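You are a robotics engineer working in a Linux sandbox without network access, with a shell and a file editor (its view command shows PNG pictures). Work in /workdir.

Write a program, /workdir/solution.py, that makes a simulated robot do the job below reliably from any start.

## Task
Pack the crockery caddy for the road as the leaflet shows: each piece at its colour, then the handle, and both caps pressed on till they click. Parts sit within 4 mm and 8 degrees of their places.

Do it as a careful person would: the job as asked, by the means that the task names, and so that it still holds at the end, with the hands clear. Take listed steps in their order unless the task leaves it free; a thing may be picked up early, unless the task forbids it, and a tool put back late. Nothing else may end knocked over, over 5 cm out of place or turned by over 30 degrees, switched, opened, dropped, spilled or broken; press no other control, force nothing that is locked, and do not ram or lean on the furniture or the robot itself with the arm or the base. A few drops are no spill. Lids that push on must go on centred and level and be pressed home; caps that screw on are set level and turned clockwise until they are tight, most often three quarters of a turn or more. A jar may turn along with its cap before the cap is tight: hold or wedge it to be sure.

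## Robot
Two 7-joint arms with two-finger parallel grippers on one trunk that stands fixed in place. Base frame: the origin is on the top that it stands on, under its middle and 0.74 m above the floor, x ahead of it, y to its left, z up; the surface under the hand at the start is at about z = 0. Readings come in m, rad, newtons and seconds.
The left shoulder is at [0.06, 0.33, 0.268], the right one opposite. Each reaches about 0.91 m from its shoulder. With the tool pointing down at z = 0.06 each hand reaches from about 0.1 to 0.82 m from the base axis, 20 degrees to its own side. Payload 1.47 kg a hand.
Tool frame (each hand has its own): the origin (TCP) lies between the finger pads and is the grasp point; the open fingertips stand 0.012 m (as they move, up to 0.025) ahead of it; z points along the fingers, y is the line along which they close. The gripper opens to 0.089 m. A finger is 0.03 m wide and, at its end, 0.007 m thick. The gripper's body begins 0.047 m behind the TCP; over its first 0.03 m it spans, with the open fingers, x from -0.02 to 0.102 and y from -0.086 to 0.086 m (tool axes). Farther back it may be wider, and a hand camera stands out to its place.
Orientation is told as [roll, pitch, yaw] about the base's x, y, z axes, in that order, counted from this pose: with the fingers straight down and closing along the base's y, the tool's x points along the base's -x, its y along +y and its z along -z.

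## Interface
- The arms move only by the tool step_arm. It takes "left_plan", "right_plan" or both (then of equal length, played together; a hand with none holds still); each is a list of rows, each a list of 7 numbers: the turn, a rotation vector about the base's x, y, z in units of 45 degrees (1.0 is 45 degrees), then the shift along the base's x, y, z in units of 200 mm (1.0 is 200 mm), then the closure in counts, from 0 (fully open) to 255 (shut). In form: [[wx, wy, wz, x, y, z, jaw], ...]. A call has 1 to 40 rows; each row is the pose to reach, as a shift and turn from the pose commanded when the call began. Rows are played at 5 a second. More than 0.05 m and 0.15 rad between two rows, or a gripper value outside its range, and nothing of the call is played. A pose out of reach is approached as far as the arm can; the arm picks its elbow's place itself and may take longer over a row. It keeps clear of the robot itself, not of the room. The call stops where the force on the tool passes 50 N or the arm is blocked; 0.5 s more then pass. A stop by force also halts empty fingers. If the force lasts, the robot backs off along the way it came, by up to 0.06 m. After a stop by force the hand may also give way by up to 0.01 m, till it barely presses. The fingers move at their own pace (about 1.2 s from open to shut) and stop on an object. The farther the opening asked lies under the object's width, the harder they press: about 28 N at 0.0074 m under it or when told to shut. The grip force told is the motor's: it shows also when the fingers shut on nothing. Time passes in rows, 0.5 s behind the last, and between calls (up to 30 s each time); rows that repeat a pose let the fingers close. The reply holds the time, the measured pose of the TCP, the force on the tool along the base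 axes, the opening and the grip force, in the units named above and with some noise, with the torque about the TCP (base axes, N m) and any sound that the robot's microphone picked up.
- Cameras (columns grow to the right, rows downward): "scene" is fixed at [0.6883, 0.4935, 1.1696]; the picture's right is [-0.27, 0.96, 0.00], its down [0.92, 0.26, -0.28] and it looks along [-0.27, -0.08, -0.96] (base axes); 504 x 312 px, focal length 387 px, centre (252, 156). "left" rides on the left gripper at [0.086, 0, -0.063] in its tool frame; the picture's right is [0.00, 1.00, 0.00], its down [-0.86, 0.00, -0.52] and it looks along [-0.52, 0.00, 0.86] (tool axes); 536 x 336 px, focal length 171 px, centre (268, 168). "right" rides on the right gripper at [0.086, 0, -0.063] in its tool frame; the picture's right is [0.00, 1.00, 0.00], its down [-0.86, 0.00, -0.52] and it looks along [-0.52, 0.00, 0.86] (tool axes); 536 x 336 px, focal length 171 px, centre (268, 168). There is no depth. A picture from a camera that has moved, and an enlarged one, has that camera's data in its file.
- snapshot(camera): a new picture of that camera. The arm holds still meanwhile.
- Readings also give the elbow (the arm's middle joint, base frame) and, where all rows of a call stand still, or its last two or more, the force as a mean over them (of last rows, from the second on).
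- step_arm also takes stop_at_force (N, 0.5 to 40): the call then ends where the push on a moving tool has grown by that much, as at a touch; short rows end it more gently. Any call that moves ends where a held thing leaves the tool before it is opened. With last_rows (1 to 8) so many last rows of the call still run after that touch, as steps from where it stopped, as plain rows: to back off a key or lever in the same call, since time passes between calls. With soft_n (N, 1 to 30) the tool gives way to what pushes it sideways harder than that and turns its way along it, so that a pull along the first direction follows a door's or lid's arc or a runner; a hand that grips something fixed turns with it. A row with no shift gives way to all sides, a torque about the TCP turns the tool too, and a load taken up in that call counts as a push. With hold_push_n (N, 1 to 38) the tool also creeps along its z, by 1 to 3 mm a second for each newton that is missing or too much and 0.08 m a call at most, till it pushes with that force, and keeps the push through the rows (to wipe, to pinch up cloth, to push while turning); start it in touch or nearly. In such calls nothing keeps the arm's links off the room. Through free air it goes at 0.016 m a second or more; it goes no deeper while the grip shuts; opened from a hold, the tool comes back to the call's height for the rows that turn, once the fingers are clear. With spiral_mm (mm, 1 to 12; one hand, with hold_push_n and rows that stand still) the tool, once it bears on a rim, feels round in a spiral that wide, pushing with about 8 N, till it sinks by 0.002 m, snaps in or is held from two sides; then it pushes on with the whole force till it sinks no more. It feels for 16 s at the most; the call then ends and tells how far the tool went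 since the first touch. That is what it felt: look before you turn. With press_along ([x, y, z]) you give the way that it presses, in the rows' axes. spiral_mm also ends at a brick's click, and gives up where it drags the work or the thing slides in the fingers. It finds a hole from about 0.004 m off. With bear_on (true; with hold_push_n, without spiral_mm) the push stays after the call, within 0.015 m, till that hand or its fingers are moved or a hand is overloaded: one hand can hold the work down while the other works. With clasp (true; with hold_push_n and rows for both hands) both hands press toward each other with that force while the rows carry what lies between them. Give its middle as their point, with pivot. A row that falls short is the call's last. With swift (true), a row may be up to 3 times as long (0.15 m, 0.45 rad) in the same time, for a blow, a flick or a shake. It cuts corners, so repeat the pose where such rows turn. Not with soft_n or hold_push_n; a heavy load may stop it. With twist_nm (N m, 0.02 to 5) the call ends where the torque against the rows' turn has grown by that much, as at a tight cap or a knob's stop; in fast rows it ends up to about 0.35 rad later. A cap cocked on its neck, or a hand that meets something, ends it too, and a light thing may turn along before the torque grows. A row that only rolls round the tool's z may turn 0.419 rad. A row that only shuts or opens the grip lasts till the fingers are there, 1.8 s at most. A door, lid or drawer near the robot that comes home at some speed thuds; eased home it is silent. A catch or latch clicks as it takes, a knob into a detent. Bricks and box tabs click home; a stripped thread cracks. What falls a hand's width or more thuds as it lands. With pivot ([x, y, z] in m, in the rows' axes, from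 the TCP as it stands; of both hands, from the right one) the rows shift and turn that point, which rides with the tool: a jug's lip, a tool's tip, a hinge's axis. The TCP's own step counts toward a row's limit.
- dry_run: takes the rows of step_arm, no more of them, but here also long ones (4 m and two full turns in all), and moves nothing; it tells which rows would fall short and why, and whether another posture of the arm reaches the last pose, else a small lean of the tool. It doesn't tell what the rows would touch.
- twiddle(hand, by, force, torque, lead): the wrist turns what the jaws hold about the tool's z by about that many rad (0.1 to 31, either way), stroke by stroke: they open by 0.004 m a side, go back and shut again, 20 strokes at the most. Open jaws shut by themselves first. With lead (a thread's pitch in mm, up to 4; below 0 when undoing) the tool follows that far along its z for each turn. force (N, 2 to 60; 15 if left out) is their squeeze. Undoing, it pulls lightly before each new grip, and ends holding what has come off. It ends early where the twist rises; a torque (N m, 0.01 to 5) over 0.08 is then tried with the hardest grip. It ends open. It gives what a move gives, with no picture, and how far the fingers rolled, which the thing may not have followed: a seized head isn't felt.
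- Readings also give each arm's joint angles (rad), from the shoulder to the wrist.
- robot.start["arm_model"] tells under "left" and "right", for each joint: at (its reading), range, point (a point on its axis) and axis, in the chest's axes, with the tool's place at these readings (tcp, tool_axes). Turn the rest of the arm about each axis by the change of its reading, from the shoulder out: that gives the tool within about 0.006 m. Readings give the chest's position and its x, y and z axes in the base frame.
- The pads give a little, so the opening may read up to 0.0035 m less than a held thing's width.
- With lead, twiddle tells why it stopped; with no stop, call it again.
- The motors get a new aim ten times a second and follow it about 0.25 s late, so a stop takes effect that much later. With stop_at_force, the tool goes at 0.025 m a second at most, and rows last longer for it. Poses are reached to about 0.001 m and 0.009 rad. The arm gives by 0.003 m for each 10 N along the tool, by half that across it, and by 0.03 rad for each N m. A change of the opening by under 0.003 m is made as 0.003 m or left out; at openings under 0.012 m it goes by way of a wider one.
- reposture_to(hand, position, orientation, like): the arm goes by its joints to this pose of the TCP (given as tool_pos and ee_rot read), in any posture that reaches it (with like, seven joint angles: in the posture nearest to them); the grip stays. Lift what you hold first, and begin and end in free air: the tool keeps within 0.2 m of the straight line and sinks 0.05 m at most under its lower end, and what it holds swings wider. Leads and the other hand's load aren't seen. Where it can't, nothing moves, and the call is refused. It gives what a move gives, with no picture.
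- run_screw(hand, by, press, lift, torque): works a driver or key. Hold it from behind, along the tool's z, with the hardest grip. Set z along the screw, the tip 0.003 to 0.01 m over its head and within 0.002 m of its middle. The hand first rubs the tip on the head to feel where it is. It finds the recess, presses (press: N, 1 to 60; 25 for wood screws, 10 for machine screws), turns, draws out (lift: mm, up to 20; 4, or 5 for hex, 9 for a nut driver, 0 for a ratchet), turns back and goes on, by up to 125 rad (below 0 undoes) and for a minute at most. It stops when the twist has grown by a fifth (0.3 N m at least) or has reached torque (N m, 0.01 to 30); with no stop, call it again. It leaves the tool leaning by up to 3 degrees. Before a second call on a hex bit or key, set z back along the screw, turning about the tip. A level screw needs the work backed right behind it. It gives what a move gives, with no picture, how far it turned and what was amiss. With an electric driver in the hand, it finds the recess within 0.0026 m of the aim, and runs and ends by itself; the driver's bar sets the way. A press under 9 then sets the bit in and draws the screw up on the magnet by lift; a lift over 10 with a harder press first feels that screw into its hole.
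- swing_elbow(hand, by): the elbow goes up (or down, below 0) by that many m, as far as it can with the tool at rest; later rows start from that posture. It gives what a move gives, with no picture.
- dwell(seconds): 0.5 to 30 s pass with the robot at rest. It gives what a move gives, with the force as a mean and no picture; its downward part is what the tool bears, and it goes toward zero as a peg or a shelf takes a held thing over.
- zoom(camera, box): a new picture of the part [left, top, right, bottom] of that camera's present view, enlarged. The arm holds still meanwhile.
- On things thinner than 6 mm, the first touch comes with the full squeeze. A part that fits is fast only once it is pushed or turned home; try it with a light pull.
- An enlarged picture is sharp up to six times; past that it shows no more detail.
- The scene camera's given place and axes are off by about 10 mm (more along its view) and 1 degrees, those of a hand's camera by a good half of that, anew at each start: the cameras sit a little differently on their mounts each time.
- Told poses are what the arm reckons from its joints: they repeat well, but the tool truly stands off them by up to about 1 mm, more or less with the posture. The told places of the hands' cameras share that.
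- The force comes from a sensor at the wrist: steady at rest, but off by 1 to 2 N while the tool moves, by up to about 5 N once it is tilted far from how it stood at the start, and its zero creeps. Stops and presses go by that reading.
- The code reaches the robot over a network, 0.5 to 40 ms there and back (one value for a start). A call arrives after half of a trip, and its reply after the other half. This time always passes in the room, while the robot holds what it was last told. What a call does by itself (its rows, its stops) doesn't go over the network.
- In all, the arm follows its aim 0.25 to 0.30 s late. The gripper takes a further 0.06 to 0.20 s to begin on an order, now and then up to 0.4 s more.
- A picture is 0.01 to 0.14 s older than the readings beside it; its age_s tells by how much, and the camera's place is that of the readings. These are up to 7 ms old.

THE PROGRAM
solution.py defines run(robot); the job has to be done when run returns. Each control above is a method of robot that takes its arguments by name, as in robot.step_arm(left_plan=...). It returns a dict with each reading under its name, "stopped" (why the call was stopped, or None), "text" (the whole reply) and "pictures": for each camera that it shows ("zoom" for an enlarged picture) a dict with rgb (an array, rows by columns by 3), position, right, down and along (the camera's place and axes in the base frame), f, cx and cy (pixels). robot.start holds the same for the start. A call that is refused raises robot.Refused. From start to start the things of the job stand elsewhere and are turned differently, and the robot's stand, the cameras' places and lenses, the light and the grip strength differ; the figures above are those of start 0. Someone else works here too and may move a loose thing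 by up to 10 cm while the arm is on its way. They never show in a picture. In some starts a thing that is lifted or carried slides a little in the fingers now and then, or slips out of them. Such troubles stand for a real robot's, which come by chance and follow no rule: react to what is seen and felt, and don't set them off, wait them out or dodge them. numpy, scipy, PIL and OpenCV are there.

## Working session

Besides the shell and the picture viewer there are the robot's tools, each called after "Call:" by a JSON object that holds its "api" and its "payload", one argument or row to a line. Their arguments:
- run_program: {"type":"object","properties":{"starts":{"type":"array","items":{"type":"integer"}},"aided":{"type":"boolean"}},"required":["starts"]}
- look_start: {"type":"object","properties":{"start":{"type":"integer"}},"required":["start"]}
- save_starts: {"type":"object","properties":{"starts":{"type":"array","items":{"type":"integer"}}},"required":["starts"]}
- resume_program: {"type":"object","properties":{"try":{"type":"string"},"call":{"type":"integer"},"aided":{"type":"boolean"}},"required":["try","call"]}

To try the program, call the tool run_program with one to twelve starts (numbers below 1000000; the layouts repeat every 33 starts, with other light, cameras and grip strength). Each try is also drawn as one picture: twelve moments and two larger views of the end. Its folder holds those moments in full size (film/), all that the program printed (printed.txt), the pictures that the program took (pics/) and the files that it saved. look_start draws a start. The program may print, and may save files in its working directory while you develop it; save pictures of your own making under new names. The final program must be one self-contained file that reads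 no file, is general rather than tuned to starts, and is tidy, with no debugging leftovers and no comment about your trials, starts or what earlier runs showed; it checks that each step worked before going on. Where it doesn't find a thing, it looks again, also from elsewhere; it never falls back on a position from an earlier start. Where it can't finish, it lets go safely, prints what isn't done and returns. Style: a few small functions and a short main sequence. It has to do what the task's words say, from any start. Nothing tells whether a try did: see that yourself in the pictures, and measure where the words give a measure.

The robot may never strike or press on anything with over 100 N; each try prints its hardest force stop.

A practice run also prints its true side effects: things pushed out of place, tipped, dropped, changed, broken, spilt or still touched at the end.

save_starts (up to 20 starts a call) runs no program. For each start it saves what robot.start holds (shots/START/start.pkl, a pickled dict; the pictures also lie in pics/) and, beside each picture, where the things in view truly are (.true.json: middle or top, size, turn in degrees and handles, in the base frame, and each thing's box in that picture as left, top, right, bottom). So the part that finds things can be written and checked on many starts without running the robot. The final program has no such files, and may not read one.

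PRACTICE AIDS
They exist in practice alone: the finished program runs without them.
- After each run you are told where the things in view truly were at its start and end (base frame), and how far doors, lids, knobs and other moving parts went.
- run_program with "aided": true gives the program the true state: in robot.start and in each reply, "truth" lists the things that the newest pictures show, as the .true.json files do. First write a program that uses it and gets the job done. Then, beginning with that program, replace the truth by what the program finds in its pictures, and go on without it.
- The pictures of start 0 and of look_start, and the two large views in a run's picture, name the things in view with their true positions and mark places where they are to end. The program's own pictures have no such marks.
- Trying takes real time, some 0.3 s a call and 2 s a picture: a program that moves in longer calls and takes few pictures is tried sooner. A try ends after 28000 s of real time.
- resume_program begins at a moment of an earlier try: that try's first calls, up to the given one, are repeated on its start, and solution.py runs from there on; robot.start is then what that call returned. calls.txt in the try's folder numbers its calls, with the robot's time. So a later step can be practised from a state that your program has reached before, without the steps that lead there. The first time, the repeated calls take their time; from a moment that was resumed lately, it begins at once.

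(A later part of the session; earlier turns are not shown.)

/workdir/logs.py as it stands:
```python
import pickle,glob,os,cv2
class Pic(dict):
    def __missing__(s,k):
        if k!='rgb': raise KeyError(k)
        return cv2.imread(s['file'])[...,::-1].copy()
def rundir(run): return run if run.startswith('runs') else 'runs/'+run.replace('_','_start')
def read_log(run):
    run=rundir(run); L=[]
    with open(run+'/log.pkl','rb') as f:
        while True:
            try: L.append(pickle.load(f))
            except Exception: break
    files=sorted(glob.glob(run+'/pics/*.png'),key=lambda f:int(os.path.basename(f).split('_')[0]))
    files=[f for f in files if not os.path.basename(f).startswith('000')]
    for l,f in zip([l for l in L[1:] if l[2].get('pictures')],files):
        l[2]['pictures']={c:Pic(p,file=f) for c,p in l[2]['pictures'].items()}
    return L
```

```bash
cd /workdir && ls runs | tail -20; cat sh.py; cat track.py; cat slides.py; python slides.py 011 012 013 | tail -50
```

```text
011_start6
011_start7
011_start8
011_start9
012_start0
012_start11
012_start12
012_start13
012_start3
012_start4
012_start5
012_start9
013_start11
013_start14
013_start15
013_start16
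013_start17
013_start3
013_start4
013_start9
import pickle,sys,numpy as np
from logs import *
L=read_log(sys.argv[1]); a,b=int(sys.argv[2]),int(sys.argv[3])
for i,l in list(enumerate(L))[a:b]:
    r=l[2]; k=l[1]
    side='left' if 'left_plan' in k else 'right' if 'right_plan' in k else k.get('hand')
    if 'refused' in r: print(i,l[0],r); continue
    if side:
        extra=[x for x in r['text'].split('\n') if not x.startswith(('left_','right_','chest','clock'))]
        print(i,l[0][:4],side[0],len(k.get(side+'_plan',[])),'t',r['clock'],r[side+'_tool_pos'],r[side+'_ee_rot'],'F',r[side+'_ft_force'],'T',r[side+'_wrist_torque'],'w',r[side+'_width'],r[side+'_gripper_force'],r['stopped'] or '',*extra,'[%.1fs]'%(l[3]-L[i-1][3]))
    else: print(i,l[0],end='; ')
import sys,numpy as np
from logs import *
L=read_log(sys.argv[1]); name=sys.argv[2]; last=None
for i,l in list(enumerate(L))[int(sys.argv[3]):int(sys.argv[4])]:
    r=l[2]
    if 'clock' not in r or 'refused' in r: continue
    t=[t for t in r.get('truth',[]) if t['name']==name]
    s=sys.argv[5] if len(sys.argv)>5 else 'left'
    print(i,l[0][:4],len(l[1].get(s+'_plan',[])),r['clock'],r[s+'_tool_pos'],np.round(r[s+'_ee_rot'],2),'w',r[s+'_width'],r[s+'_gripper_force'],*[(x['centre'],x.get('tilt')) for x in t],r.get('heard') or '',str(r['stopped'] or '')[:60])
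import sys,glob,numpy as np,collections
from logs import *
N=collections.Counter()
for d in sorted(sum([glob.glob(f'runs/{a}_start*') for a in sys.argv[1:]],[])):
    if not glob.glob(d+'/log.pkl'): continue
    L=read_log(d); held=None; out=[]
    for i,l in enumerate(L):
        r=l[2]
        if 'clock' not in r or l[0] not in('step_arm','reposture_to'): continue
        s='left' if 'left_plan' in l[1] else 'right' if 'right_plan' in l[1] else l[1]['hand']
        p=np.array(r[s+'_tool_pos']); T={t['name']:np.array(t['centre']) for t in r.get('truth',[])}
        holding=r[s+'_gripper_force']>10 and r[s+'_width']>.0015
        if held is None and holding:
            n=min(T,key=lambda k:np.linalg.norm(T[k][:2]-p[:2])) if T else None
            if n and np.linalg.norm(T[n][:2]-p[:2])<.025 and p[2]-T[n][2]<.11: held=n; dz=T[n][2]-p[2]; N[n.split()[-1] if 'egg' not in n else 'egg']+=1; t0=r['clock']; z0=p[2]
            else: held='?'
        elif held and not holding:
            if 'left the' in str(r['stopped']): out.append(f'{held[0]}{held[-5:]} OUT t{r["clock"]-t0:.0f} h{(p[2]-z0)*1000:.0f}')
            held=None
        elif held and held in T and l[0]=='step_arm':
            now=T[held][2]-p[2]
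            if now<dz-.0025: out.append(f'{held[0]}{held[-5:]} {(now-dz)*1000:.0f} t{r["clock"]-t0:.0f} h{(p[2]-z0)*1000:.0f}')
            if abs(now-dz)>.0025: dz=now
    if out: print(d[5:],'; '.join(out))
print(N)
011_start4 gspoon -6 t37 h61; yplate -4 t22 h73; gplate -4 t4 h226; yspoon -4 t18 h66
012_start3 yspoon -3 t3 h229; yspoon -3 t22 h14
012_start4 rplate -4 t3 h226; bplate -4 t3 h226; bplate -3 t15 h69; yc cup -10 t3 h231; gspoon -5 t24 h69
013_start14 rc cup -5 t2 h30; bspoon -4 t3 h229
013_start15 rc cup -7 t4 h230; bc cup OUT t9 h155; yc cup OUT t3 h230
013_start16 gc cup OUT t3 h200
013_start3 rplate -3 t12 h69; bplate OUT t2 h30; bplate -4 t15 h70; yspoon -3 t24 h11; gspoon -5 t2 h30
Counter({'plate': 101, 'cup': 93, 'spoon': 90, 'egg': 85, 'pot': 3, 'handle': 1})
```

```bash
cd /workdir && cat runs/013_start15/printed.txt; grep -n -i "trouble\|search\|doubt" runs/013_start15/notes.txt; cat runs/013_start16/printed.txt;  grep -n -i "trouble\|search\|doubt" runs/013_start16/notes.txt
```

```text
blue cup: it slipped out of the fingers
blue cup: it is not where it was
yellow cup: the hand was stopped on its way up
yellow cup: it is not where it was
blue cup: the hand met something
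blue cup: the arm was stopped on its way
a step could not be finished
not done: blue cup, yellow cup, red egg cup, yellow egg cup, green egg cup, blue egg cup, red spoon, yellow spoon, green spoon, blue spoon, salt pot, handle, right cap, left cap
real s 1056 cpu s 131 MB 361
14: 155   doubt red egg cup 0.024 0.291 [-0.8 14.8 0.0]
45: 293 TROUBLE blue cup it slipped out of the fingers
47: 302   doubt blue cup 0.000 0 None
48: 305   doubt blue cup 0.000 0 None
50: 305 TROUBLE blue cup it is not where it was
55: 325 TROUBLE yellow cup the hand was stopped on its way up
57: 331   doubt yellow cup 0.046 0.256 [-27.6 71.4 -0.0]
58: 334   doubt yellow cup 0.106 0.154 [-11.0 9.0 -0.0]
60: 334 TROUBLE yellow cup it is not where it was
83: 451   search blue cup [0.214 0.425 0.000] 0.329
84: 451   search yellow cup [0.434 0.869 -0.000] 0.161
94: 491 TROUBLE blue cup the hand met something
96: 494 TROUBLE blue cup the arm was stopped on its way
green cup: the hand was stopped on its way up
green cup: it is not where it was
a step could not be finished
not done: green cup, red egg cup, yellow egg cup, green egg cup, blue egg cup, red spoon, yellow spoon, green spoon, blue spoon, salt pot, handle, right cap, left cap
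real s 1120 cpu s 128 MB 361
58: 337 TROUBLE green cup the hand was stopped on its way up
60: 343   doubt green cup 0.000 0 None
61: 346   doubt green cup 0.000 0 None
63: 346 TROUBLE green cup it is not where it was
78: 435   search green cup [0.253 0.569 0.000] 0.072
93: 516   search green cup [0.265 0.572 0.000] 0.062
108: 600   search green cup [0.262 0.576 0.000] 0.061
```

```bash
cd /workdir && python track.py 013_start15 "blue picnic cup" 278 300 | cut -c1-260; python track.py 013_start15 "yellow picnic cup" 316 334| cut -c1-260;  python track.py 013_start16 "green picnic cup" 328 346| cut -c1-260; python track.py 013_start16 "green picnic cup" 328 346 right| cut -c1-260
```

```text
Traceback (most recent call last):
  File "/workdir/track.py", line 3, in <module>
    L=read_log(sys.argv[1]); name=sys.argv[2]; last=None
  File "/workdir/logs.py", line 9, in read_log
    with open(run+'/log.pkl','rb') as f:
         ~~~~^^^^^^^^^^^^^^^^^^^^^
FileNotFoundError: [Errno 2] No such file or directory: 'runs/013_startstart15/log.pkl'
Traceback (most recent call last):
  File "/workdir/track.py", line 3, in <module>
    L=read_log(sys.argv[1]); name=sys.argv[2]; last=None
  File "/workdir/logs.py", line 9, in read_log
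    with open(run+'/log.pkl','rb') as f:
         ~~~~^^^^^^^^^^^^^^^^^^^^^
FileNotFoundError: [Errno 2] No such file or directory: 'runs/013_startstart15/log.pkl'
Traceback (most recent call last):
  File "/workdir/track.py", line 3, in <module>
    L=read_log(sys.argv[1]); name=sys.argv[2]; last=None
  File "/workdir/logs.py", line 9, in read_log
    with open(run+'/log.pkl','rb') as f:
         ~~~~^^^^^^^^^^^^^^^^^^^^^
FileNotFoundError: [Errno 2] No such file or directory: 'runs/013_startstart16/log.pkl'
Traceback (most recent call last):
  File "/workdir/track.py", line 3, in <module>
    L=read_log(sys.argv[1]); name=sys.argv[2]; last=None
  File "/workdir/logs.py", line 9, in read_log
    with open(run+'/log.pkl','rb') as f:
         ~~~~^^^^^^^^^^^^^^^^^^^^^
FileNotFoundError: [Errno 2] No such file or directory: 'runs/013_startstart16/log.pkl'
```

```bash
cd /workdir && python sh.py 013_start15 280 295 | cut -c1-330; python sh.py 013_start15 318 328 | cut -c1-430; python sh.py 013_start16 330 340 | cut -c1-430
```

```text
Traceback (most recent call last):
  File "/workdir/sh.py", line 3, in <module>
    L=read_log(sys.argv[1]); a,b=int(sys.argv[2]),int(sys.argv[3])
  File "/workdir/logs.py", line 9, in read_log
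    with open(run+'/log.pkl','rb') as f:
         ~~~~^^^^^^^^^^^^^^^^^^^^^
FileNotFoundError: [Errno 2] No such file or directory: 'runs/013_startstart15/log.pkl'
Traceback (most recent call last):
  File "/workdir/sh.py", line 3, in <module>
    L=read_log(sys.argv[1]); a,b=int(sys.argv[2]),int(sys.argv[3])
  File "/workdir/logs.py", line 9, in read_log
    with open(run+'/log.pkl','rb') as f:
         ~~~~^^^^^^^^^^^^^^^^^^^^^
FileNotFoundError: [Errno 2] No such file or directory: 'runs/013_startstart15/log.pkl'
Traceback (most recent call last):
  File "/workdir/sh.py", line 3, in <module>
    L=read_log(sys.argv[1]); a,b=int(sys.argv[2]),int(sys.argv[3])
  File "/workdir/logs.py", line 9, in read_log
    with open(run+'/log.pkl','rb') as f:
         ~~~~^^^^^^^^^^^^^^^^^^^^^
FileNotFoundError: [Errno 2] No such file or directory: 'runs/013_startstart16/log.pkl'
```

```bash
cd /workdir && cat logs.py; python track.py 013_15 "blue picnic cup" 278 300 | cut -c1-260; python track.py 013_15 "yellow picnic cup" 316 334| cut -c1-260;  python track.py 013_16 "green picnic cup" 328 346| cut -c1-260
```

```text
import pickle,glob,os,cv2
class Pic(dict):
    def __missing__(s,k):
        if k!='rgb': raise KeyError(k)
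        return cv2.imread(s['file'])[...,::-1].copy()
def rundir(run): return run if run.startswith('runs') else 'runs/'+run.replace('_','_start')
def read_log(run):
    run=rundir(run); L=[]
    with open(run+'/log.pkl','rb') as f:
        while True:
            try: L.append(pickle.load(f))
            except Exception: break
    files=sorted(glob.glob(run+'/pics/*.png'),key=lambda f:int(os.path.basename(f).split('_')[0]))
    files=[f for f in files if not os.path.basename(f).startswith('000')]
    for l,f in zip([l for l in L[1:] if l[2].get('pictures')],files):
        l[2]['pictures']={c:Pic(p,file=f) for c,p in l[2]['pictures'].items()}
    return L
278 step 5 364.2 [0.3182, 0.7529, 0.1189] [-0.    0.51  2.46] w 0.0595 27.2 ([0.321, 0.75, 0.072], 0)  
279 step 6 366.1 [0.3194, 0.7529, 0.3192] [-0.    0.51  2.46] w 0.0595 26.8 ([0.323, 0.75, 0.273], 0)  
280 repo 0 368.3 [0.2194, 0.4287, 0.3188] [-0.    0.51  1.57] w 0.0595 27.2 ([0.219, 0.424, 0.272], 0)  
284 step 5 371.9 [0.2197, 0.4291, 0.2441] [-0.    0.51  1.57] w 0.0415 0.8 ([0.218, 0.424, 0.051], 0) thud stopped in row 2 (left hand): the held thing left the tool; 
287 step 5 373.8 [0.2194, 0.4288, 0.2742] [-0.    0.51  1.57] w 0.0 22.2 ([0.218, 0.424, 0.051], 0)  
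288 step 2 374.7 [0.2198, 0.4292, 0.3192] [-0.    0.51  1.57] w 0.0 21.9 ([0.218, 0.424, 0.051], 0)  
289 repo 0 375.9 [0.2199, 0.4292, 0.3191] [-0.    0.51  1.57] w 0.0 22.2 ([0.218, 0.424, 0.051], 0)  
293 step 5 384.0 [0.2192, 0.4279, 0.1397] [-0.    0.5   1.57] w 0.0 22.0 ([0.218, 0.424, 0.051], 0)  
294 step 3 385.2 [0.2193, 0.4279, 0.1398] [-0.    0.5   1.57] w 0.0 22.7 ([0.218, 0.424, 0.051], 0)  
295 step 5 386.8 [0.219, 0.4286, 0.1698] [-0.    0.5   1.57] w 0.0 22.2 ([0.218, 0.424, 0.051], 0)  
296 step 3 387.9 [0.2198, 0.4273, 0.2582] [0.   0.5  1.57] w 0.0 22.1 ([0.218, 0.424, 0.051], 0)  
297 repo 0 395.6 [0.2921, 0.5774, 0.3142] [0.   0.49 2.02] w 0.0 21.9 ([0.218, 0.424, 0.051], 0)  
298 repo 0 396.9 [0.3193, 0.7531, 0.319] [0.   0.51 2.46] w 0.0 22.4 ([0.218, 0.424, 0.051], 0)  
316 step 5 427.6 [0.4661, 0.7899, 0.1382] [ 0.   -0.68  2.07] w 0.08 0.1 ([0.46, 0.794, 0.043], 0)  
319 step 2 428.7 [0.4631, 0.7908, 0.1307] [ 0.   -0.68  2.1 ] w 0.08 0.0 ([0.46, 0.794, 0.043], 0)  
320 step 2 431.1 [0.4633, 0.7908, 0.0877] [ 0.   -0.68  2.1 ] w 0.08 0.0 ([0.46, 0.794, 0.043], 0)  
321 step 3 433.1 [0.464, 0.7903, 0.0883] [ 0.   -0.68  2.1 ] w 0.0595 27.2 ([0.461, 0.794, 0.043], 0)  
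324 step 5 434.8 [0.4636, 0.7905, 0.1178] [ 0.   -0.68  2.1 ] w 0.0595 27.3 ([0.461, 0.795, 0.072], 0)  
325 step 6 436.5 [0.4643, 0.7905, 0.3182] [ 0.   -0.68  2.11] w 0.0301 1.0 ([0.437, 0.878, 0.028], 87) thud stopped in row 6 (left hand): the held thing left the tool; 
326 step 3 437.6 [0.4643, 0.7905, 0.3181] [ 0.   -0.68  2.1 ] w 0.0 23.0 ([0.425, 0.877, 0.028], 87)  
327 repo 0 442.7 [0.4648, 0.7921, 0.3184] [ 0.   -0.68  2.11] w 0.0 22.4 ([0.425, 0.877, 0.028], 87)  
332 step 6 450.9 [0.465, 0.7912, 0.1373] [-0.   -0.68  2.11] w 0.0797 0.0 ([0.425, 0.877, 0.028], 87)  
328 step 6 450.5 [0.2266, 0.7025, 0.1383] [ 0.   -0.52  2.33] w 0.0804 0.1 ([0.224, 0.706, 0.043], 0)  
331 step 2 451.6 [0.2266, 0.7039, 0.1307] [ 0.   -0.51  2.29] w 0.0804 0.0 ([0.224, 0.706, 0.043], 0)  
332 step 2 454.0 [0.2269, 0.7035, 0.0895] [-0.01 -0.51  2.3 ] w 0.0804 0.0 ([0.224, 0.706, 0.043], 0)  
333 step 3 455.8 [0.2268, 0.7034, 0.0895] [-0.01 -0.51  2.3 ] w 0.0592 28.1 ([0.224, 0.705, 0.043], 0)  
336 step 5 457.4 [0.2266, 0.7037, 0.1192] [-0.01 -0.51  2.3 ] w 0.0592 27.6 ([0.224, 0.706, 0.072], 0)  
337 step 6 459.0 [0.2269, 0.7032, 0.2891] [-0.   -0.51  2.3 ] w 0.0144 1.3 ([0.18, 0.624, 0.028], 87) thud stopped in row 5 (left hand): the held thing left the tool; 
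338 step 3 460.1 [0.227, 0.7031, 0.289] [-0.   -0.51  2.3 ] w 0.0 22.6 ([0.241, 0.565, 0.028], 87)  
339 repo 0 465.8 [0.2264, 0.7031, 0.3189] [ 0.   -0.51  2.29] w 0.0 22.7 ([0.256, 0.552, 0.028], 88)  
344 step 6 473.9 [0.2259, 0.7029, 0.1387] [ 0.   -0.51  2.29] w 0.0804 0.0 ([0.256, 0.552, 0.028], 88)  
```

```bash
cd /workdir && python sh.py 013_15 280 295 | cut -c1-330; python sh.py 013_15 318 328 | cut -c1-430; python sh.py 013_16 330 340 | cut -c1-430
```

```text
280 repo l 0 t 368.3 [0.2194, 0.4287, 0.3188] [-0.002, 0.511, 1.569] F [0.1, 0.3, -0.9] T [-0.05, 0.02, -0.02] w 0.0595 27.2  [3.4s]
281 snapshot; 282 zoom; 283 zoom; 284 step l 5 t 371.9 [0.2197, 0.4291, 0.2441] [-0.002, 0.513, 1.569] F [0.1, -0.2, -0.3] T [0.0, 0.01, -0.02] w 0.0415 0.8 stopped in row 2 (left hand): the held thing left the tool; the commanded pose is now the measured one left joints allow a turn about the tool's z of: [2.094, -6.283] heard:
285 snapshot; 286 zoom; 287 step l 5 t 373.8 [0.2194, 0.4288, 0.2742] [-0.002, 0.513, 1.569] F [0.0, 0.0, -0.5] T [-0.03, 0.01, -0.02] w 0.0 22.2  left joints allow a turn about the tool's z of: [2.269, -6.283] [1.9s]
288 step l 2 t 374.7 [0.2198, 0.4292, 0.3192] [-0.002, 0.513, 1.569] F [-0.2, -0.1, -0.5] T [-0.03, -0.02, -0.01] w 0.0 21.9  left joints allow a turn about the tool's z of: [2.443, -6.283] [0.8s]
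289 repo l 0 t 375.9 [0.2199, 0.4292, 0.3191] [-0.002, 0.513, 1.569] F [-0.1, 0.0, -0.5] T [-0.03, -0.01, -0.01] w 0.0 22.2  [1.3s]
290 snapshot; 291 zoom; 292 zoom; 293 step l 5 t 384.0 [0.2192, 0.4279, 0.1397] [-0.002, 0.505, 1.567] F [-0.1, 0.0, -0.3] T [-0.03, -0.02, -0.01] w 0.0 22.0  left joints allow a turn about the tool's z of: [1.745, -5.236] [6.6s]
294 step l 3 t 385.2 [0.2193, 0.4279, 0.1398] [-0.003, 0.505, 1.567] F [-0.1, 0.0, -0.2] T [-0.03, -0.01, -0.02] w 0.0 22.7  left joints allow a turn about the tool's z of: [1.745, -5.236] [1.1s]
318 zoom; 319 step l 2 t 428.7 [0.4631, 0.7908, 0.1307] [0.002, -0.677, 2.103] F [0.0, 0.2, 2.0] T [-0.18, -0.09, -0.02] w 0.08 0.0  left joints allow a turn about the tool's z of: [1.92, -5.236] [0.9s]
320 step l 2 t 431.1 [0.4633, 0.7908, 0.0877] [0.002, -0.677, 2.103] F [0.1, 0.1, 2.1] T [-0.18, -0.1, 0.0] w 0.08 0.0  left joints allow a turn about the tool's z of: [1.92, -5.236] [1.8s]
321 step l 3 t 433.1 [0.464, 0.7903, 0.0883] [0.0, -0.682, 2.105] F [0.1, -0.1, 2.2] T [-0.17, -0.09, -0.02] w 0.0595 27.2  left joints allow a turn about the tool's z of: [1.92, -5.236] [1.9s]
322 snapshot; 323 zoom; 324 step l 5 t 434.8 [0.4636, 0.7905, 0.1178] [0.0, -0.682, 2.105] F [0.0, 0.3, 1.4] T [-0.18, -0.1, -0.02] w 0.0595 27.3  left joints allow a turn about the tool's z of: [1.92, -5.236] [1.9s]
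325 step l 6 t 436.5 [0.4643, 0.7905, 0.3182] [0.004, -0.679, 2.107] F [-0.3, 0.0, 1.6] T [-0.13, -0.12, -0.05] w 0.0301 1.0 stopped in row 6 (left hand): the held thing left the tool; the commanded pose is now the measured one left joints allow a turn about the tool's z of: [1.571, -4.712] heard: thud stopped in row 6 (left hand): the held thing left the tool; the commanded pose is now the measured one [1.7s]
326 step l 3 t 437.6 [0.4643, 0.7905, 0.3181] [0.004, -0.679, 2.105] F [0.0, 0.1, 1.9] T [-0.16, -0.09, -0.02] w 0.0 23.0  left joints allow a turn about the tool's z of: [1.571, -4.712] [1.1s]
327 repo l 0 t 442.7 [0.4648, 0.7921, 0.3184] [0.004, -0.679, 2.106] F [0.0, 0.0, 2.0] T [-0.16, -0.09, -0.03] w 0.0 22.4  [8.4s]
330 zoom; 331 step l 2 t 451.6 [0.2266, 0.7039, 0.1307] [0.002, -0.508, 2.293] F [-0.7, -1.1, 0.4] T [0.12, -0.13, -0.08] w 0.0804 0.0  left joints allow a turn about the tool's z of: [1.745, -4.189] [0.9s]
332 step l 2 t 454.0 [0.2269, 0.7035, 0.0895] [-0.007, -0.511, 2.298] F [-0.8, -1.1, 0.3] T [0.13, -0.14, -0.1] w 0.0804 0.0  left joints allow a turn about the tool's z of: [1.92, -4.014] [1.9s]
333 step l 3 t 455.8 [0.2268, 0.7034, 0.0895] [-0.007, -0.51, 2.299] F [-0.9, -1.1, 0.5] T [0.14, -0.15, -0.11] w 0.0592 28.1  left joints allow a turn about the tool's z of: [1.92, -4.014] [1.9s]
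334 snapshot; 335 zoom; 336 step l 5 t 457.4 [0.2266, 0.7037, 0.1192] [-0.009, -0.511, 2.299] F [-0.7, -0.9, -0.1] T [0.09, -0.13, -0.09] w 0.0592 27.6  left joints allow a turn about the tool's z of: [1.745, -4.189] [2.2s]
337 step l 6 t 459.0 [0.2269, 0.7032, 0.2891] [-0.005, -0.512, 2.301] F [-0.6, -0.8, 0.3] T [0.09, -0.1, -0.06] w 0.0144 1.3 stopped in row 5 (left hand): the held thing left the tool; the commanded pose is now the measured one left joints allow a turn about the tool's z of: [1.571, -5.934] heard: thud stopped in row 5 (left hand): the held thing left the tool; the commanded pose is now the measured one [1.9s]
338 step l 3 t 460.1 [0.227, 0.7031, 0.289] [-0.003, -0.512, 2.302] F [-0.8, -0.9, 0.1] T [0.1, -0.13, -0.08] w 0.0 22.6  left joints allow a turn about the tool's z of: [1.571, -5.934] [1.3s]
339 repo l 0 t 465.8 [0.2264, 0.7031, 0.3189] [0.0, -0.511, 2.292] F [-0.7, -0.8, 0.2] T [0.08, -0.11, -0.08] w 0.0 22.7  [10.1s]
```

```bash
cd /workdir && cat t3.py worlds.py; nproc; for k in plate "[ndwe] cup" "egg cup" spoon salt handle cap; do echo "== $k"; cat runs/013_*/notes.txt runs/012_*/notes.txt| grep " tilt " | grep -E "$k( pot)? [0-9]" | awk '{printf "%.1f/%d ", $(NF-3), $NF}' | cut -c1-700; echo; done
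```

```text
from worlds import *
def ty(T): return round(np.degrees(np.arctan2(-T[0,1],T[1,1]))), round(np.degrees(np.arcsin(T[2,0])))
class Dry(Cell):
    """plans and routes only"""
    def setq(s,q): s.arm.joints=q; s.arm.pose=s.arm.forward(q[None])[0][0]
    def travel(s,posture):
        s.calls+=len(route(s.arm,posture,s.outline(),s.blockers(s.held))); s.setq(posture)
    def take(s,thing,spot=None):
        way=s.plan(thing,s.goal(thing) if spot is None else spot); s.use(way.arm); s.travel(way.posture); s.arm.opening=way.grip.opening
        if way.cost>8 or way.arm.side=='right' or way.grip is not thing.grips[0]: s.out.append('%s %.1f%s%s'%(thing.name,way.cost,way.arm.side[0],'' if way.grip is thing.grips[0] else ' stem%s'%(ty(thing.pose@way.hold),)))
        s.held,s.grip,s.hold,s.origin=thing,way.grip,way.hold,thing.pose
    def carry(s,spot=None):
        way=plan_put(s.arm,s.held,s.grip,s.hold,s.goal(s.held) if spot is None else spot,s.blockers(s.held)); s.travel(way.posture)
    def insert(s): s.carry()
    def set_down(s,spot): s.carry(spot); s.release(spot)
    def release(s,pose): s.held.pose,s.held=pose,None; s.arm.opening=s.grip.loose
    def press(s,cap):
        way=s.plan(replace(cap,grips=PRESSES),cap.pose,[cap])
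        if not way: raise Trouble('press')
        s.use(way.arm); s.out.append('press %.1f%s%s'%(way.cost,way.arm.side[0],ty(cap.pose@way.hold))); s.arm.opening=0; s.travel(way.posture)
    def inspect(s,step):
        s.use(s.arms[1])
        for l in CHECKS: s.travel(s.arm.posture(tool_pose(*l)[None])[0][0])
        return True
    def recover(s): s.held=None
def trial(W,name):
    c=Dry(types.SimpleNamespace(start=pickle.load(open('shots/0/start.pkl','rb')))); c.out=[]; c.calls=0
    for t in [c.caddy,c.rack]+c.sought: t.pose=W[t.name]
    for a,l in zip(c.arms,(LOOKOUTS['right'][-1],LOOKOUTS['left'][-1])): a.joints=a.posture(tool_pose(*l)[None])[0][0]
    c.use(c.arms[0]); c.use(c.arms[1])
    clear_corners(c)
    try:
        for g in c.steps: do_step(c,g)
    except Trouble as e: print(e)
    c.travel(c.arm.parked); print(name,c.calls,'; '.join(c.out),'NOT DONE' if not all(t.packed for t in c.parts) else '',flush=True)
if __name__=='__main__':
  for s in map(int,sys.argv[1:]): trial(world(s),s)
from lab import *
def world(s):
    for f in sorted(glob.glob(f'v/cal_*_start{s}.pkl'))[::-1]: return pickle.load(open(f,'rb'))[1]
    W=pickle.load(open(f'v/world{s}.pkl','rb')); T=truth(s)
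    W['spoon stand']=W['stand']
    for n in W:
        if n.endswith(' spoon'): W[n]=frame(W[n][:3,3],(0,0,np.radians(T[n]['yaw'])))
    c=np.mean([W[k+' plate'][:3,3] for k in COLOURS],0); W['plate rack']=frame((c[0],c[1],0),(0,0,np.radians(yaw(W['red plate']))))
    return W
def cell_for(W,s=0):
    c=Cell(types.SimpleNamespace(start=pickle.load(open(f'shots/{s}/start.pkl','rb'))))
    for t in [c.caddy,c.rack]+c.sought: t.pose=W[t.name]
    return c
def plot(c,title=''):
    I=np.full((620,760,3),235,np.uint8); P=lambda p:np.c_[(p[:,1]+.32)*600,(p[:,0]+.2)*750].astype(np.int32)
    P=lambda p:np.c_[(p[:,1]+.3)*620,(p[:,0]+.12)*620].astype(np.int32)
    col=dict(red=(0,0,220),yellow=(0,190,230),green=(0,160,0),blue=(220,80,0))
    for t in [c.caddy]+c.sought:
        for X,_ in t.shape.outlines: cv2.polylines(I,[cv2.convexHull(P(apply(t.pose,X)))],True,col.get(t.name.split()[0],(60,60,60)),1)
    cv2.circle(I,tuple(P(np.array([[.06,.33]]))[0].tolist()),38,(0,0,0)); cv2.putText(I,title,(3,16),0,.6,(0,0,0))
    return I[:460]
if __name__=='__main__':
    mont([plot(cell_for(world(s)),str(s)) for s in (0,1,2,3,4,5,6,7,9,10,11)],'v/a.png',3,.8)
2
== plate
2.1/-19 1.4/-19 1.0/-19 2.1/-20 2.2/-19 1.4/-19 1.0/-19 2.0/-19 2.2/-19 1.4/-19 1.0/-19 2.0/-19 2.3/-19 1.7/-19 1.1/-19 2.2/-20 2.1/-19 1.4/-19 1.0/-19 2.0/-19 2.1/-18 1.4/-20 1.0/-19 2.0/-19 2.0/-19 2.9/-27 2.8/-24 3.7/-26 3.0/-24 2.9/-25 2.2/-9 1.7/0 1.3/-29 2.2/-29 2.3/-19 1.6/-19 1.1/-19 2.2/-19 2.1/-19 1.4/-19 1.0/-19 2.2/-19 2.1/-19 1.4/-18 1.0/-19 2.2/-20 2.1/-19 1.4/-19 1.0/-19 2.2/-19 2.1/-19 1.5/-19 1.0/-19 2.2/-19 2.0/-18 1.4/-18 1.0/-19 2.2/-19 2.2/-9 1.7/0 1.4/-29 2.3/-29 2.2/-19 1.5/-19 1.2/-19 2.3/-19 2.2/-19 1.6/-19 1.1/-19 2.3/-19 

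== [ndwe] cup
1.5/-29 5.0/-19 2.1/-29 6.0/-38 1.8/-29 2.0/-38 1.9/-38 2.1/-38 2.1/-29 1.4/-29 5.1/29 5.1/29 2.1/-38 2.1/-38 3.2/-19 6.1/-48 6.1/-48 2.3/-38 2.7/48 2.2/-38 2.3/-29 2.3/-29 1.4/-29 3.4/38 2.2/-29 2.5/-38 1.4/-29 3.4/29 2.2/-29 2.3/-29 2.2/-29 2.1/-29 2.1/-29 2.8/-38 2.4/-29 2.4/-38 2.0/-38 2.5/-38 2.3/-29 2.2/-29 1.4/-29 2.4/-38 2.1/-29 2.2/-29 1.5/-29 5.0/-19 2.0/-38 5.8/-38 2.0/-29 3.0/48 2.1/-38 2.2/-29 1.5/-29 2.4/-29 2.1/-29 2.1/-29 1.4/-29 3.5/29 2.1/-29 2.2/-29 2.1/-29 2.8/-38 2.4/-29 2.5/-38 1.8/-29 2.7/-38 2.5/-38 2.9/-29 2.0/-38 2.5/-38 2.2/-38 2.2/-29 

== egg cup
0.8/0 2.6/-19 3.4/-19 1.7/0 0.9/0 2.6/-19 2.8/-19 1.7/0 0.9/0 2.7/-19 2.6/-19 1.1/-9 1.2/-9 0.9/0 2.7/-19 2.9/-9 1.4/0 3.6/19 2.6/-19 3.6/-19 1.4/-9 0.9/-9 2.7/-19 2.6/-19 1.2/-9 1.0/0 2.9/-19 2.4/-19 1.1/-9 0.8/0 2.6/-19 3.4/-19 1.7/0 1.0/0 2.6/-19 2.9/-9 1.6/0 0.9/0 2.7/-19 3.0/-9 1.7/0 0.9/0 2.7/-19 3.0/-9 1.5/0 3.7/19 2.6/-19 3.6/-19 1.4/-9 1.0/0 2.7/-19 2.8/-19 1.2/-9 0.9/-9 2.7/-19 2.6/-19 1.2/-9 

== spoon
0.6/-9 4.2/0 2.1/-9 2.5/-9 0.7/-9 2.6/0 2.8/9 2.1/-9 0.8/-9 0.6/-9 2.4/-9 2.3/-9 2.1/-9 0.6/-9 2.0/-9 2.4/-9 2.8/-19 1.1/-19 2.4/-19 1.2/-19 2.1/-19 4.9/-9 1.0/-9 2.6/-9 3.0/-38 2.1/-9 14.7/-48 0.9/-9 2.2/-9 2.2/-9 2.0/-9 0.6/-9 4.3/0 2.1/-9 2.5/-9 0.6/-9 2.1/-9 2.3/-9 2.1/-9 1.2/-9 2.0/-9 2.4/-9 2.2/-9 0.6/-9 2.0/-9 2.4/-9 2.8/-19 1.1/-19 2.4/-19 8.1/9 2.6/-19 2.6/9 1.5/0 2.2/-9 2.2/-9 2.1/-9 1.0/-9 2.6/-9 3.0/-38 2.1/-9 

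== salt
3.9/-29 3.8/-29 3.7/-38 4.4/-29 4.3/-29 3.8/-29 3.8/-29 3.9/-29 4.1/-29 3.7/-38 4.4/-29 4.3/-29 3.8/-38 3.9/-29 

== handle
1.5/-29 1.5/-19 1.8/-19 1.0/-19 1.5/-9 2.8/48 1.6/-29 1.5/-29 1.5/-29 1.4/-29 1.4/-29 1.4/-29 1.5/-19 2.7/38 1.0/-19 1.4/-9 2.5/38 2.8/48 

== cap
5.2/-9 7.9/-9 4.6/0 6.7/-9 5.0/0 6.7/-9 5.3/0 6.6/-9 6.5/0 10.1/-9 9.7/9 7.7/-9 5.2/-9 7.8/-9 4.8/0 9.2/-9 5.6/0 7.8/-9 5.3/0 6.6/-9 6.5/0 10.1/-9 7.4/-9 8.9/-9 8.7/-9 8.9/-9 7.9/-9 7.9/-9 7.9/-9 7.9/-9 
```

```bash
cd /workdir && cat lab.py ev.py mkhold.py replay.py | head -150; ls runs/013_start15 runs/013_start15/film
```

```text
import pickle,types,json,time,glob,sys,os
import numpy as np
def note(*a): print(*[np.round(x,4) if isinstance(x,(np.ndarray,float)) else x for x in a])
exec(''.join(open(f).read() for f in sorted(glob.glob('/workdir/src/[a-f]_*.py'))))
from mont import mont
np.set_printoptions(precision=4,suppress=True,linewidth=200)
def truth(s):
    T={}
    for c in ('scene','left','right'):
        for t in json.load(open(f'/workdir/shots/{s}/pics/000_{c}.true.json'))['things']: T[t['name'].replace('picnic ','')]=t
    return T
from logs import *
class Views(dict):
    def __init__(s,L,A): s.L,s.A=L,A
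    def __missing__(s,i):
        l=s.L[i]; a=s.A[l[1]['camera']]; a.read(readings(s.L,i)); p=list(l[2]['pictures'].values())[0]
        v=View(p,a,l[0]=='snapshot'); v.id=i; v.rgb=p['rgb']; return v
def readings(L,i):
    while 'left_ee_rot' not in L[i][2]: i-=1
    return L[i][2]
def load(run):
    L=read_log(run); robot=types.SimpleNamespace(start=L[0][2])
    A={s:Arm(robot,s) for s in('left','right')}
    return L,A,Views(L,A)
def draw(v,items,raw=False):
    I=(v.rgb if raw else np.nan_to_num(v.image,nan=90).clip(0,255).astype(np.uint8))[...,::-1].copy()
    for outl,pose in items:
        for X,_ in outl:
            uv,d=v.project(apply(pose,X))
            if d.min()>.01: cv2.polylines(I,[np.clip(cv2.convexHull(uv.astype(np.float32))*16,-1e6,1e6).astype(np.int32)],True,(255,0,255),1,cv2.LINE_AA,4)
    cv2.putText(I,str(getattr(v,'id','')),(3,16),0,.55,(0,255,255))
    return I
def yaw(T): return np.degrees(np.arctan2(T[1,0],T[0,0]))
from lab import *
def states(run): return pickle.load(open(f'v/states_{os.path.basename(rundir(run))}.pkl','rb'))
def cell_at(L,A,st):
    c=Cell(types.SimpleNamespace(start=L[0][2])); c.arms=[A['right'],A['left']]; c.arms[0].other,c.arms[1].other=c.arms[::-1]
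    for a in c.arms: a.gain,a.mount=st['cal'][a.side]; a.read(readings(L,st['i']))
    c.arm=A[st['side']]; c.idle=[a for a in c.arms if a is not c.arm][0]
    for t in [c.caddy,c.rack]+c.sought: t.pose=st['poses'][t.name]; t.packed=t.name in st['packed']
    if st['held']:
        c.held=[t for t in c.parts if t.name==st['held']][0]; c.hold=st['hold']; c.bias=st['bias']; c.grip=[g for g in c.held.grips if g.width==st['grip']][0]
    return c
def true(L,ids,name):
    for i in ids:
        for t in L[i][2].get('truth',[]):
            if t['name'].replace('picnic ','')==name: return t
"""Replays runs with the code that made them and saves the state at each in-hand look."""
import sys,pickle,types,numpy as np,os
from logs import *
run=rundir(sys.argv[1]); src=open(run+'/solution.py').read().split('# ================================================================ practice')[0]
G={'note':lambda *a:None,'__name__':'m'}; sys.modules['m']=types.ModuleType('m'); exec(src,G)
class Stop(Exception): pass
class Replay:
    class Refused(Exception): pass
    def __init__(s): s.L=read_log(run); s.start=s.L[0][2]; s.i=0
    def __getattr__(s,name):
        def call(**k):
            s.i+=1
            if s.i>=len(s.L) or s.L[s.i][0]!=name: raise Stop(s.i,name)
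            if 'refused' in s.L[s.i][2]: raise s.Refused(s.L[s.i][2]['refused'])
            return s.L[s.i][2]
        return call
r=Replay(); S=[]
def spy(name):
    f=getattr(G['Cell'],name)
    def g(c,*a,**k):
        S.append(dict(what=name,i=r.i,side=c.arm.side,held=c.held and c.held.name,hold=c.hold,bias=c.bias,origin=c.origin,grip=c.grip and c.grip.width,
            cal={x.side:(x.gain,x.mount) for x in c.arms},poses={t.name:t.pose for t in [c.caddy,c.rack]+c.sought},packed=[t.name for t in c.parts if t.packed]))
        out=f(c,*a,**k); S[-1]['end']=r.i
        return out
    setattr(G['Cell'],name,g)
for n in sys.argv[2:]: spy(n)
try: G['run'](r)
except Stop as e: print('parted',e)
print(run,r.i,len(r.L),len(S)); pickle.dump(S,open(f'v/states_{os.path.basename(run)}.pkl','wb'))
"""Replays a run's log through the present source; gives the cell at the point where they part."""
from lab import *
import traceback
class Stop(Exception): pass
class Replay:
    class Refused(Exception): pass
    def __init__(s,run,upto=10**9):
        s.L=read_log(run); s.start=s.L[0][2]; s.i=0; s.upto=upto
    def __getattr__(s,name):
        def call(**k):
            s.i+=1
            if s.i>=len(s.L) or s.i>s.upto or s.L[s.i][0]!=name: raise Stop(s.i,name)
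            if 'refused' in s.L[s.i][2]: raise s.Refused(s.L[s.i][2]['refused'])
            return s.L[s.i][2]
        return call
def calibrated(run):
    run=rundir(run); L,A,V=load(run)
    f=f'v/cal_{os.path.basename(run)}.pkl'
    if not os.path.exists(f):
        r=Replay(run); c=Cell(r); [a.move(lifted(a.pose, max(0, .37 - a.pose[2, 3]))) for a in c.arms]; c.survey()
        pickle.dump(({a.side:(a.gain,a.mount) for a in c.arms},{t.name:t.pose for t in [c.caddy,c.rack]+c.sought}),open(f,'wb'))
    cal,W=pickle.load(open(f,'rb'))
    for k,(g,m) in cal.items(): A[k].gain,A[k].mount=g,m
    return L,A,V,W
runs/013_start15:
calls.txt
film
film.png
log.pkl
notes.txt
pics
printed.txt
solution.py

runs/013_start15/film:
00_0s.png
01_23s.png
02_47s.png
03_100s.png
04_130s.png
05_165s.png
06_214s.png
07_271s.png
08_346s.png
09_428s.png
10_527s.png
11_642s.png
```

```bash
cd /workdir && sed -n 84,100p runs/013_start15/notes.txt | cut -c1-200; python sh.py 013_15 478 497 | cut -c1-520
```

```text
 451   search yellow cup [0.434 0.869 -0.000] 0.161
 451 ASIDE red spoon [0.260 0.660]
 451 red spoon 0.753 left tilt -9.740
 460   there red spoon [2.3 -1.0 -0.0] 0.812
 463   width 7.700 7.000 [0.100 0.300 -0.200]
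 465   bias [0.271 -0.818 -0.414] [0.417 -0.082 -0.002] 0.718
 476   hold [2.1 0.1 0.9] 0.000 [0.161 0.151] [0.646 0.663] TAKEN
 476   hold [2.8 2.3 -2.2] 1.212 [0.646 0.663] [0.634 0.609] 
 479   down [-0.2 0.3 1.1] [-0.200 0.300 0.800]
 482 blue cup 6.142 left tilt -48.701
 491 TROUBLE blue cup the hand met something
 493 blue cup 6.142 left tilt -48.701
 494 TROUBLE blue cup the arm was stopped on its way
478 step l 3 t 606.6 [0.2584, 0.6572, 0.201] [-0.004, -0.168, 1.581] F [0.2, 0.2, -0.1] T [-0.06, 0.03, -0.02] w 0.0077 28.0  left joints allow a turn about the tool's z of: [0.698, -6.283] [1.2s]
479 step l 34 t 613.9 [0.2584, 0.6576, 0.1388] [-0.004, -0.168, 1.581] F [-0.2, 0.3, 0.8] T [-0.11, 0.0, -0.03] w 0.0077 28.3 stopped in row 34 (left hand): the force on the tool changed by as much as was asked; the commanded pose now lies on the row's line, as far along as the tool got left joints allow a turn about the tool's z of: [0.698, -6.283] stopped in row 34 (left hand): the force on the tool changed by as much as was asked; the commanded pose now lies on the row's line, as far along as the tool got [8.6s]
480 step l 3 t 615.2 [0.2585, 0.6576, 0.1388] [-0.004, -0.168, 1.581] F [0.0, 0.5, 0.3] T [-0.1, 0.0, -0.03] w 0.0143 0.1  left joints allow a turn about the tool's z of: [0.698, -6.283] [1.2s]
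481 step l 5 t 616.8 [0.2589, 0.6575, 0.1691] [-0.004, -0.168, 1.581] F [0.0, 0.5, -0.3] T [-0.1, -0.01, -0.04] w 0.0143 0.0  left joints allow a turn about the tool's z of: [0.698, -6.283] [1.3s]
482 step l 3 t 617.9 [0.2578, 0.6572, 0.2566] [-0.004, -0.168, 1.581] F [-0.2, 0.6, 0.0] T [-0.12, -0.04, -0.03] w 0.0143 0.1  left joints allow a turn about the tool's z of: [0.698, -6.283] [1.1s]
483 repo l 0 t 624.3 [0.1857, 0.598, 0.2594] [0.079, 0.049, 2.63] F [0.1, 0.5, -0.2] T [-0.11, 0.0, -0.03] w 0.0143 0.1  [13.8s]
484 repo l 0 t 625.9 [0.1601, 0.5257, 0.2715] [0.349, -0.033, -2.667] F [0.1, 0.4, -0.9] T [-0.14, 0.01, -0.05] w 0.0143 0.0  [1.4s]
485 repo l 0 t 627.5 [0.1742, 0.4636, 0.2913] [0.433, -0.431, -1.81] F [0.2, 0.2, -1.3] T [-0.14, -0.03, -0.05] w 0.0143 0.0  [1.4s]
486 repo l 0 t 629.1 [0.2106, 0.4288, 0.3172] [-0.005, -0.846, -0.789] F [0.3, 0.3, -1.7] T [-0.2, -0.09, -0.08] w 0.0143 0.1  [1.4s]
487 snapshot; 488 zoom; 489 zoom; 490 zoom; 491 step l 6 t 631.5 [0.2101, 0.4281, 0.2914] [0.003, -0.85, -0.797] F [0.4, 0.1, -1.7] T [-0.18, -0.1, -0.08] w 0.0803 0.1 stopped in row 1 (left hand): the arm was blocked (arm near the robot's body); the commanded pose is now the measured one left joints allow a turn about the tool's z of: [5.411, -1.92] stops so far: 1 stopped in row 1 (left hand): the arm was blocked (arm near the robot's body); the commanded pose is now the measured one [2.1s]
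492 step l 3 t 632.7 [0.21, 0.4281, 0.2914] [0.002, -0.852, -0.797] F [0.3, 0.0, -1.8] T [-0.17, -0.12, -0.08] w 0.0803 0.0  left joints allow a turn about the tool's z of: [5.411, -1.92] stops so far: 1 [1.0s]
493 step l 3 t 634.2 [0.2101, 0.4281, 0.2913] [0.003, -0.85, -0.797] F [1.0, 0.6, -1.7] T [-0.18, -0.1, -0.08] w 0.0883 0.1  left joints allow a turn about the tool's z of: [5.411, -1.92] stops so far: 1 [1.3s]
494 repo l 0 t 639.7 [0.2078, 0.4295, 0.3059] [-0.002, -0.846, -0.798] F [0.4, 0.9, 1.3] T [-0.29, 0.05, -0.12] w 0.0887 1.0 stopped (left hand): the arm was blocked (arm near the robot's body); the commanded pose is now the measured one stops so far: 2 stopped (left hand): the arm was blocked (arm near the robot's body); the commanded pose is now the measured one [9.2s]
495 step l 3 t 640.9 [0.2077, 0.4295, 0.3059] [-0.002, -0.846, -0.798] F [0.2, 1.0, 1.3] T [-0.27, 0.04, -0.11] w 0.0887 0.7  left joints allow a turn about the tool's z of: [5.411, 0.0] stops so far: 2 [1.1s]
496 step l 3 t 642.0 [0.2077, 0.4295, 0.3059] [-0.002, -0.846, -0.798] F [0.3, 1.0, 1.3] T [-0.27, 0.05, -0.12] w 0.0887 0.8  left joints allow a turn about the tool's z of: [5.411, 0.0] stops so far: 2 [1.0s]
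```

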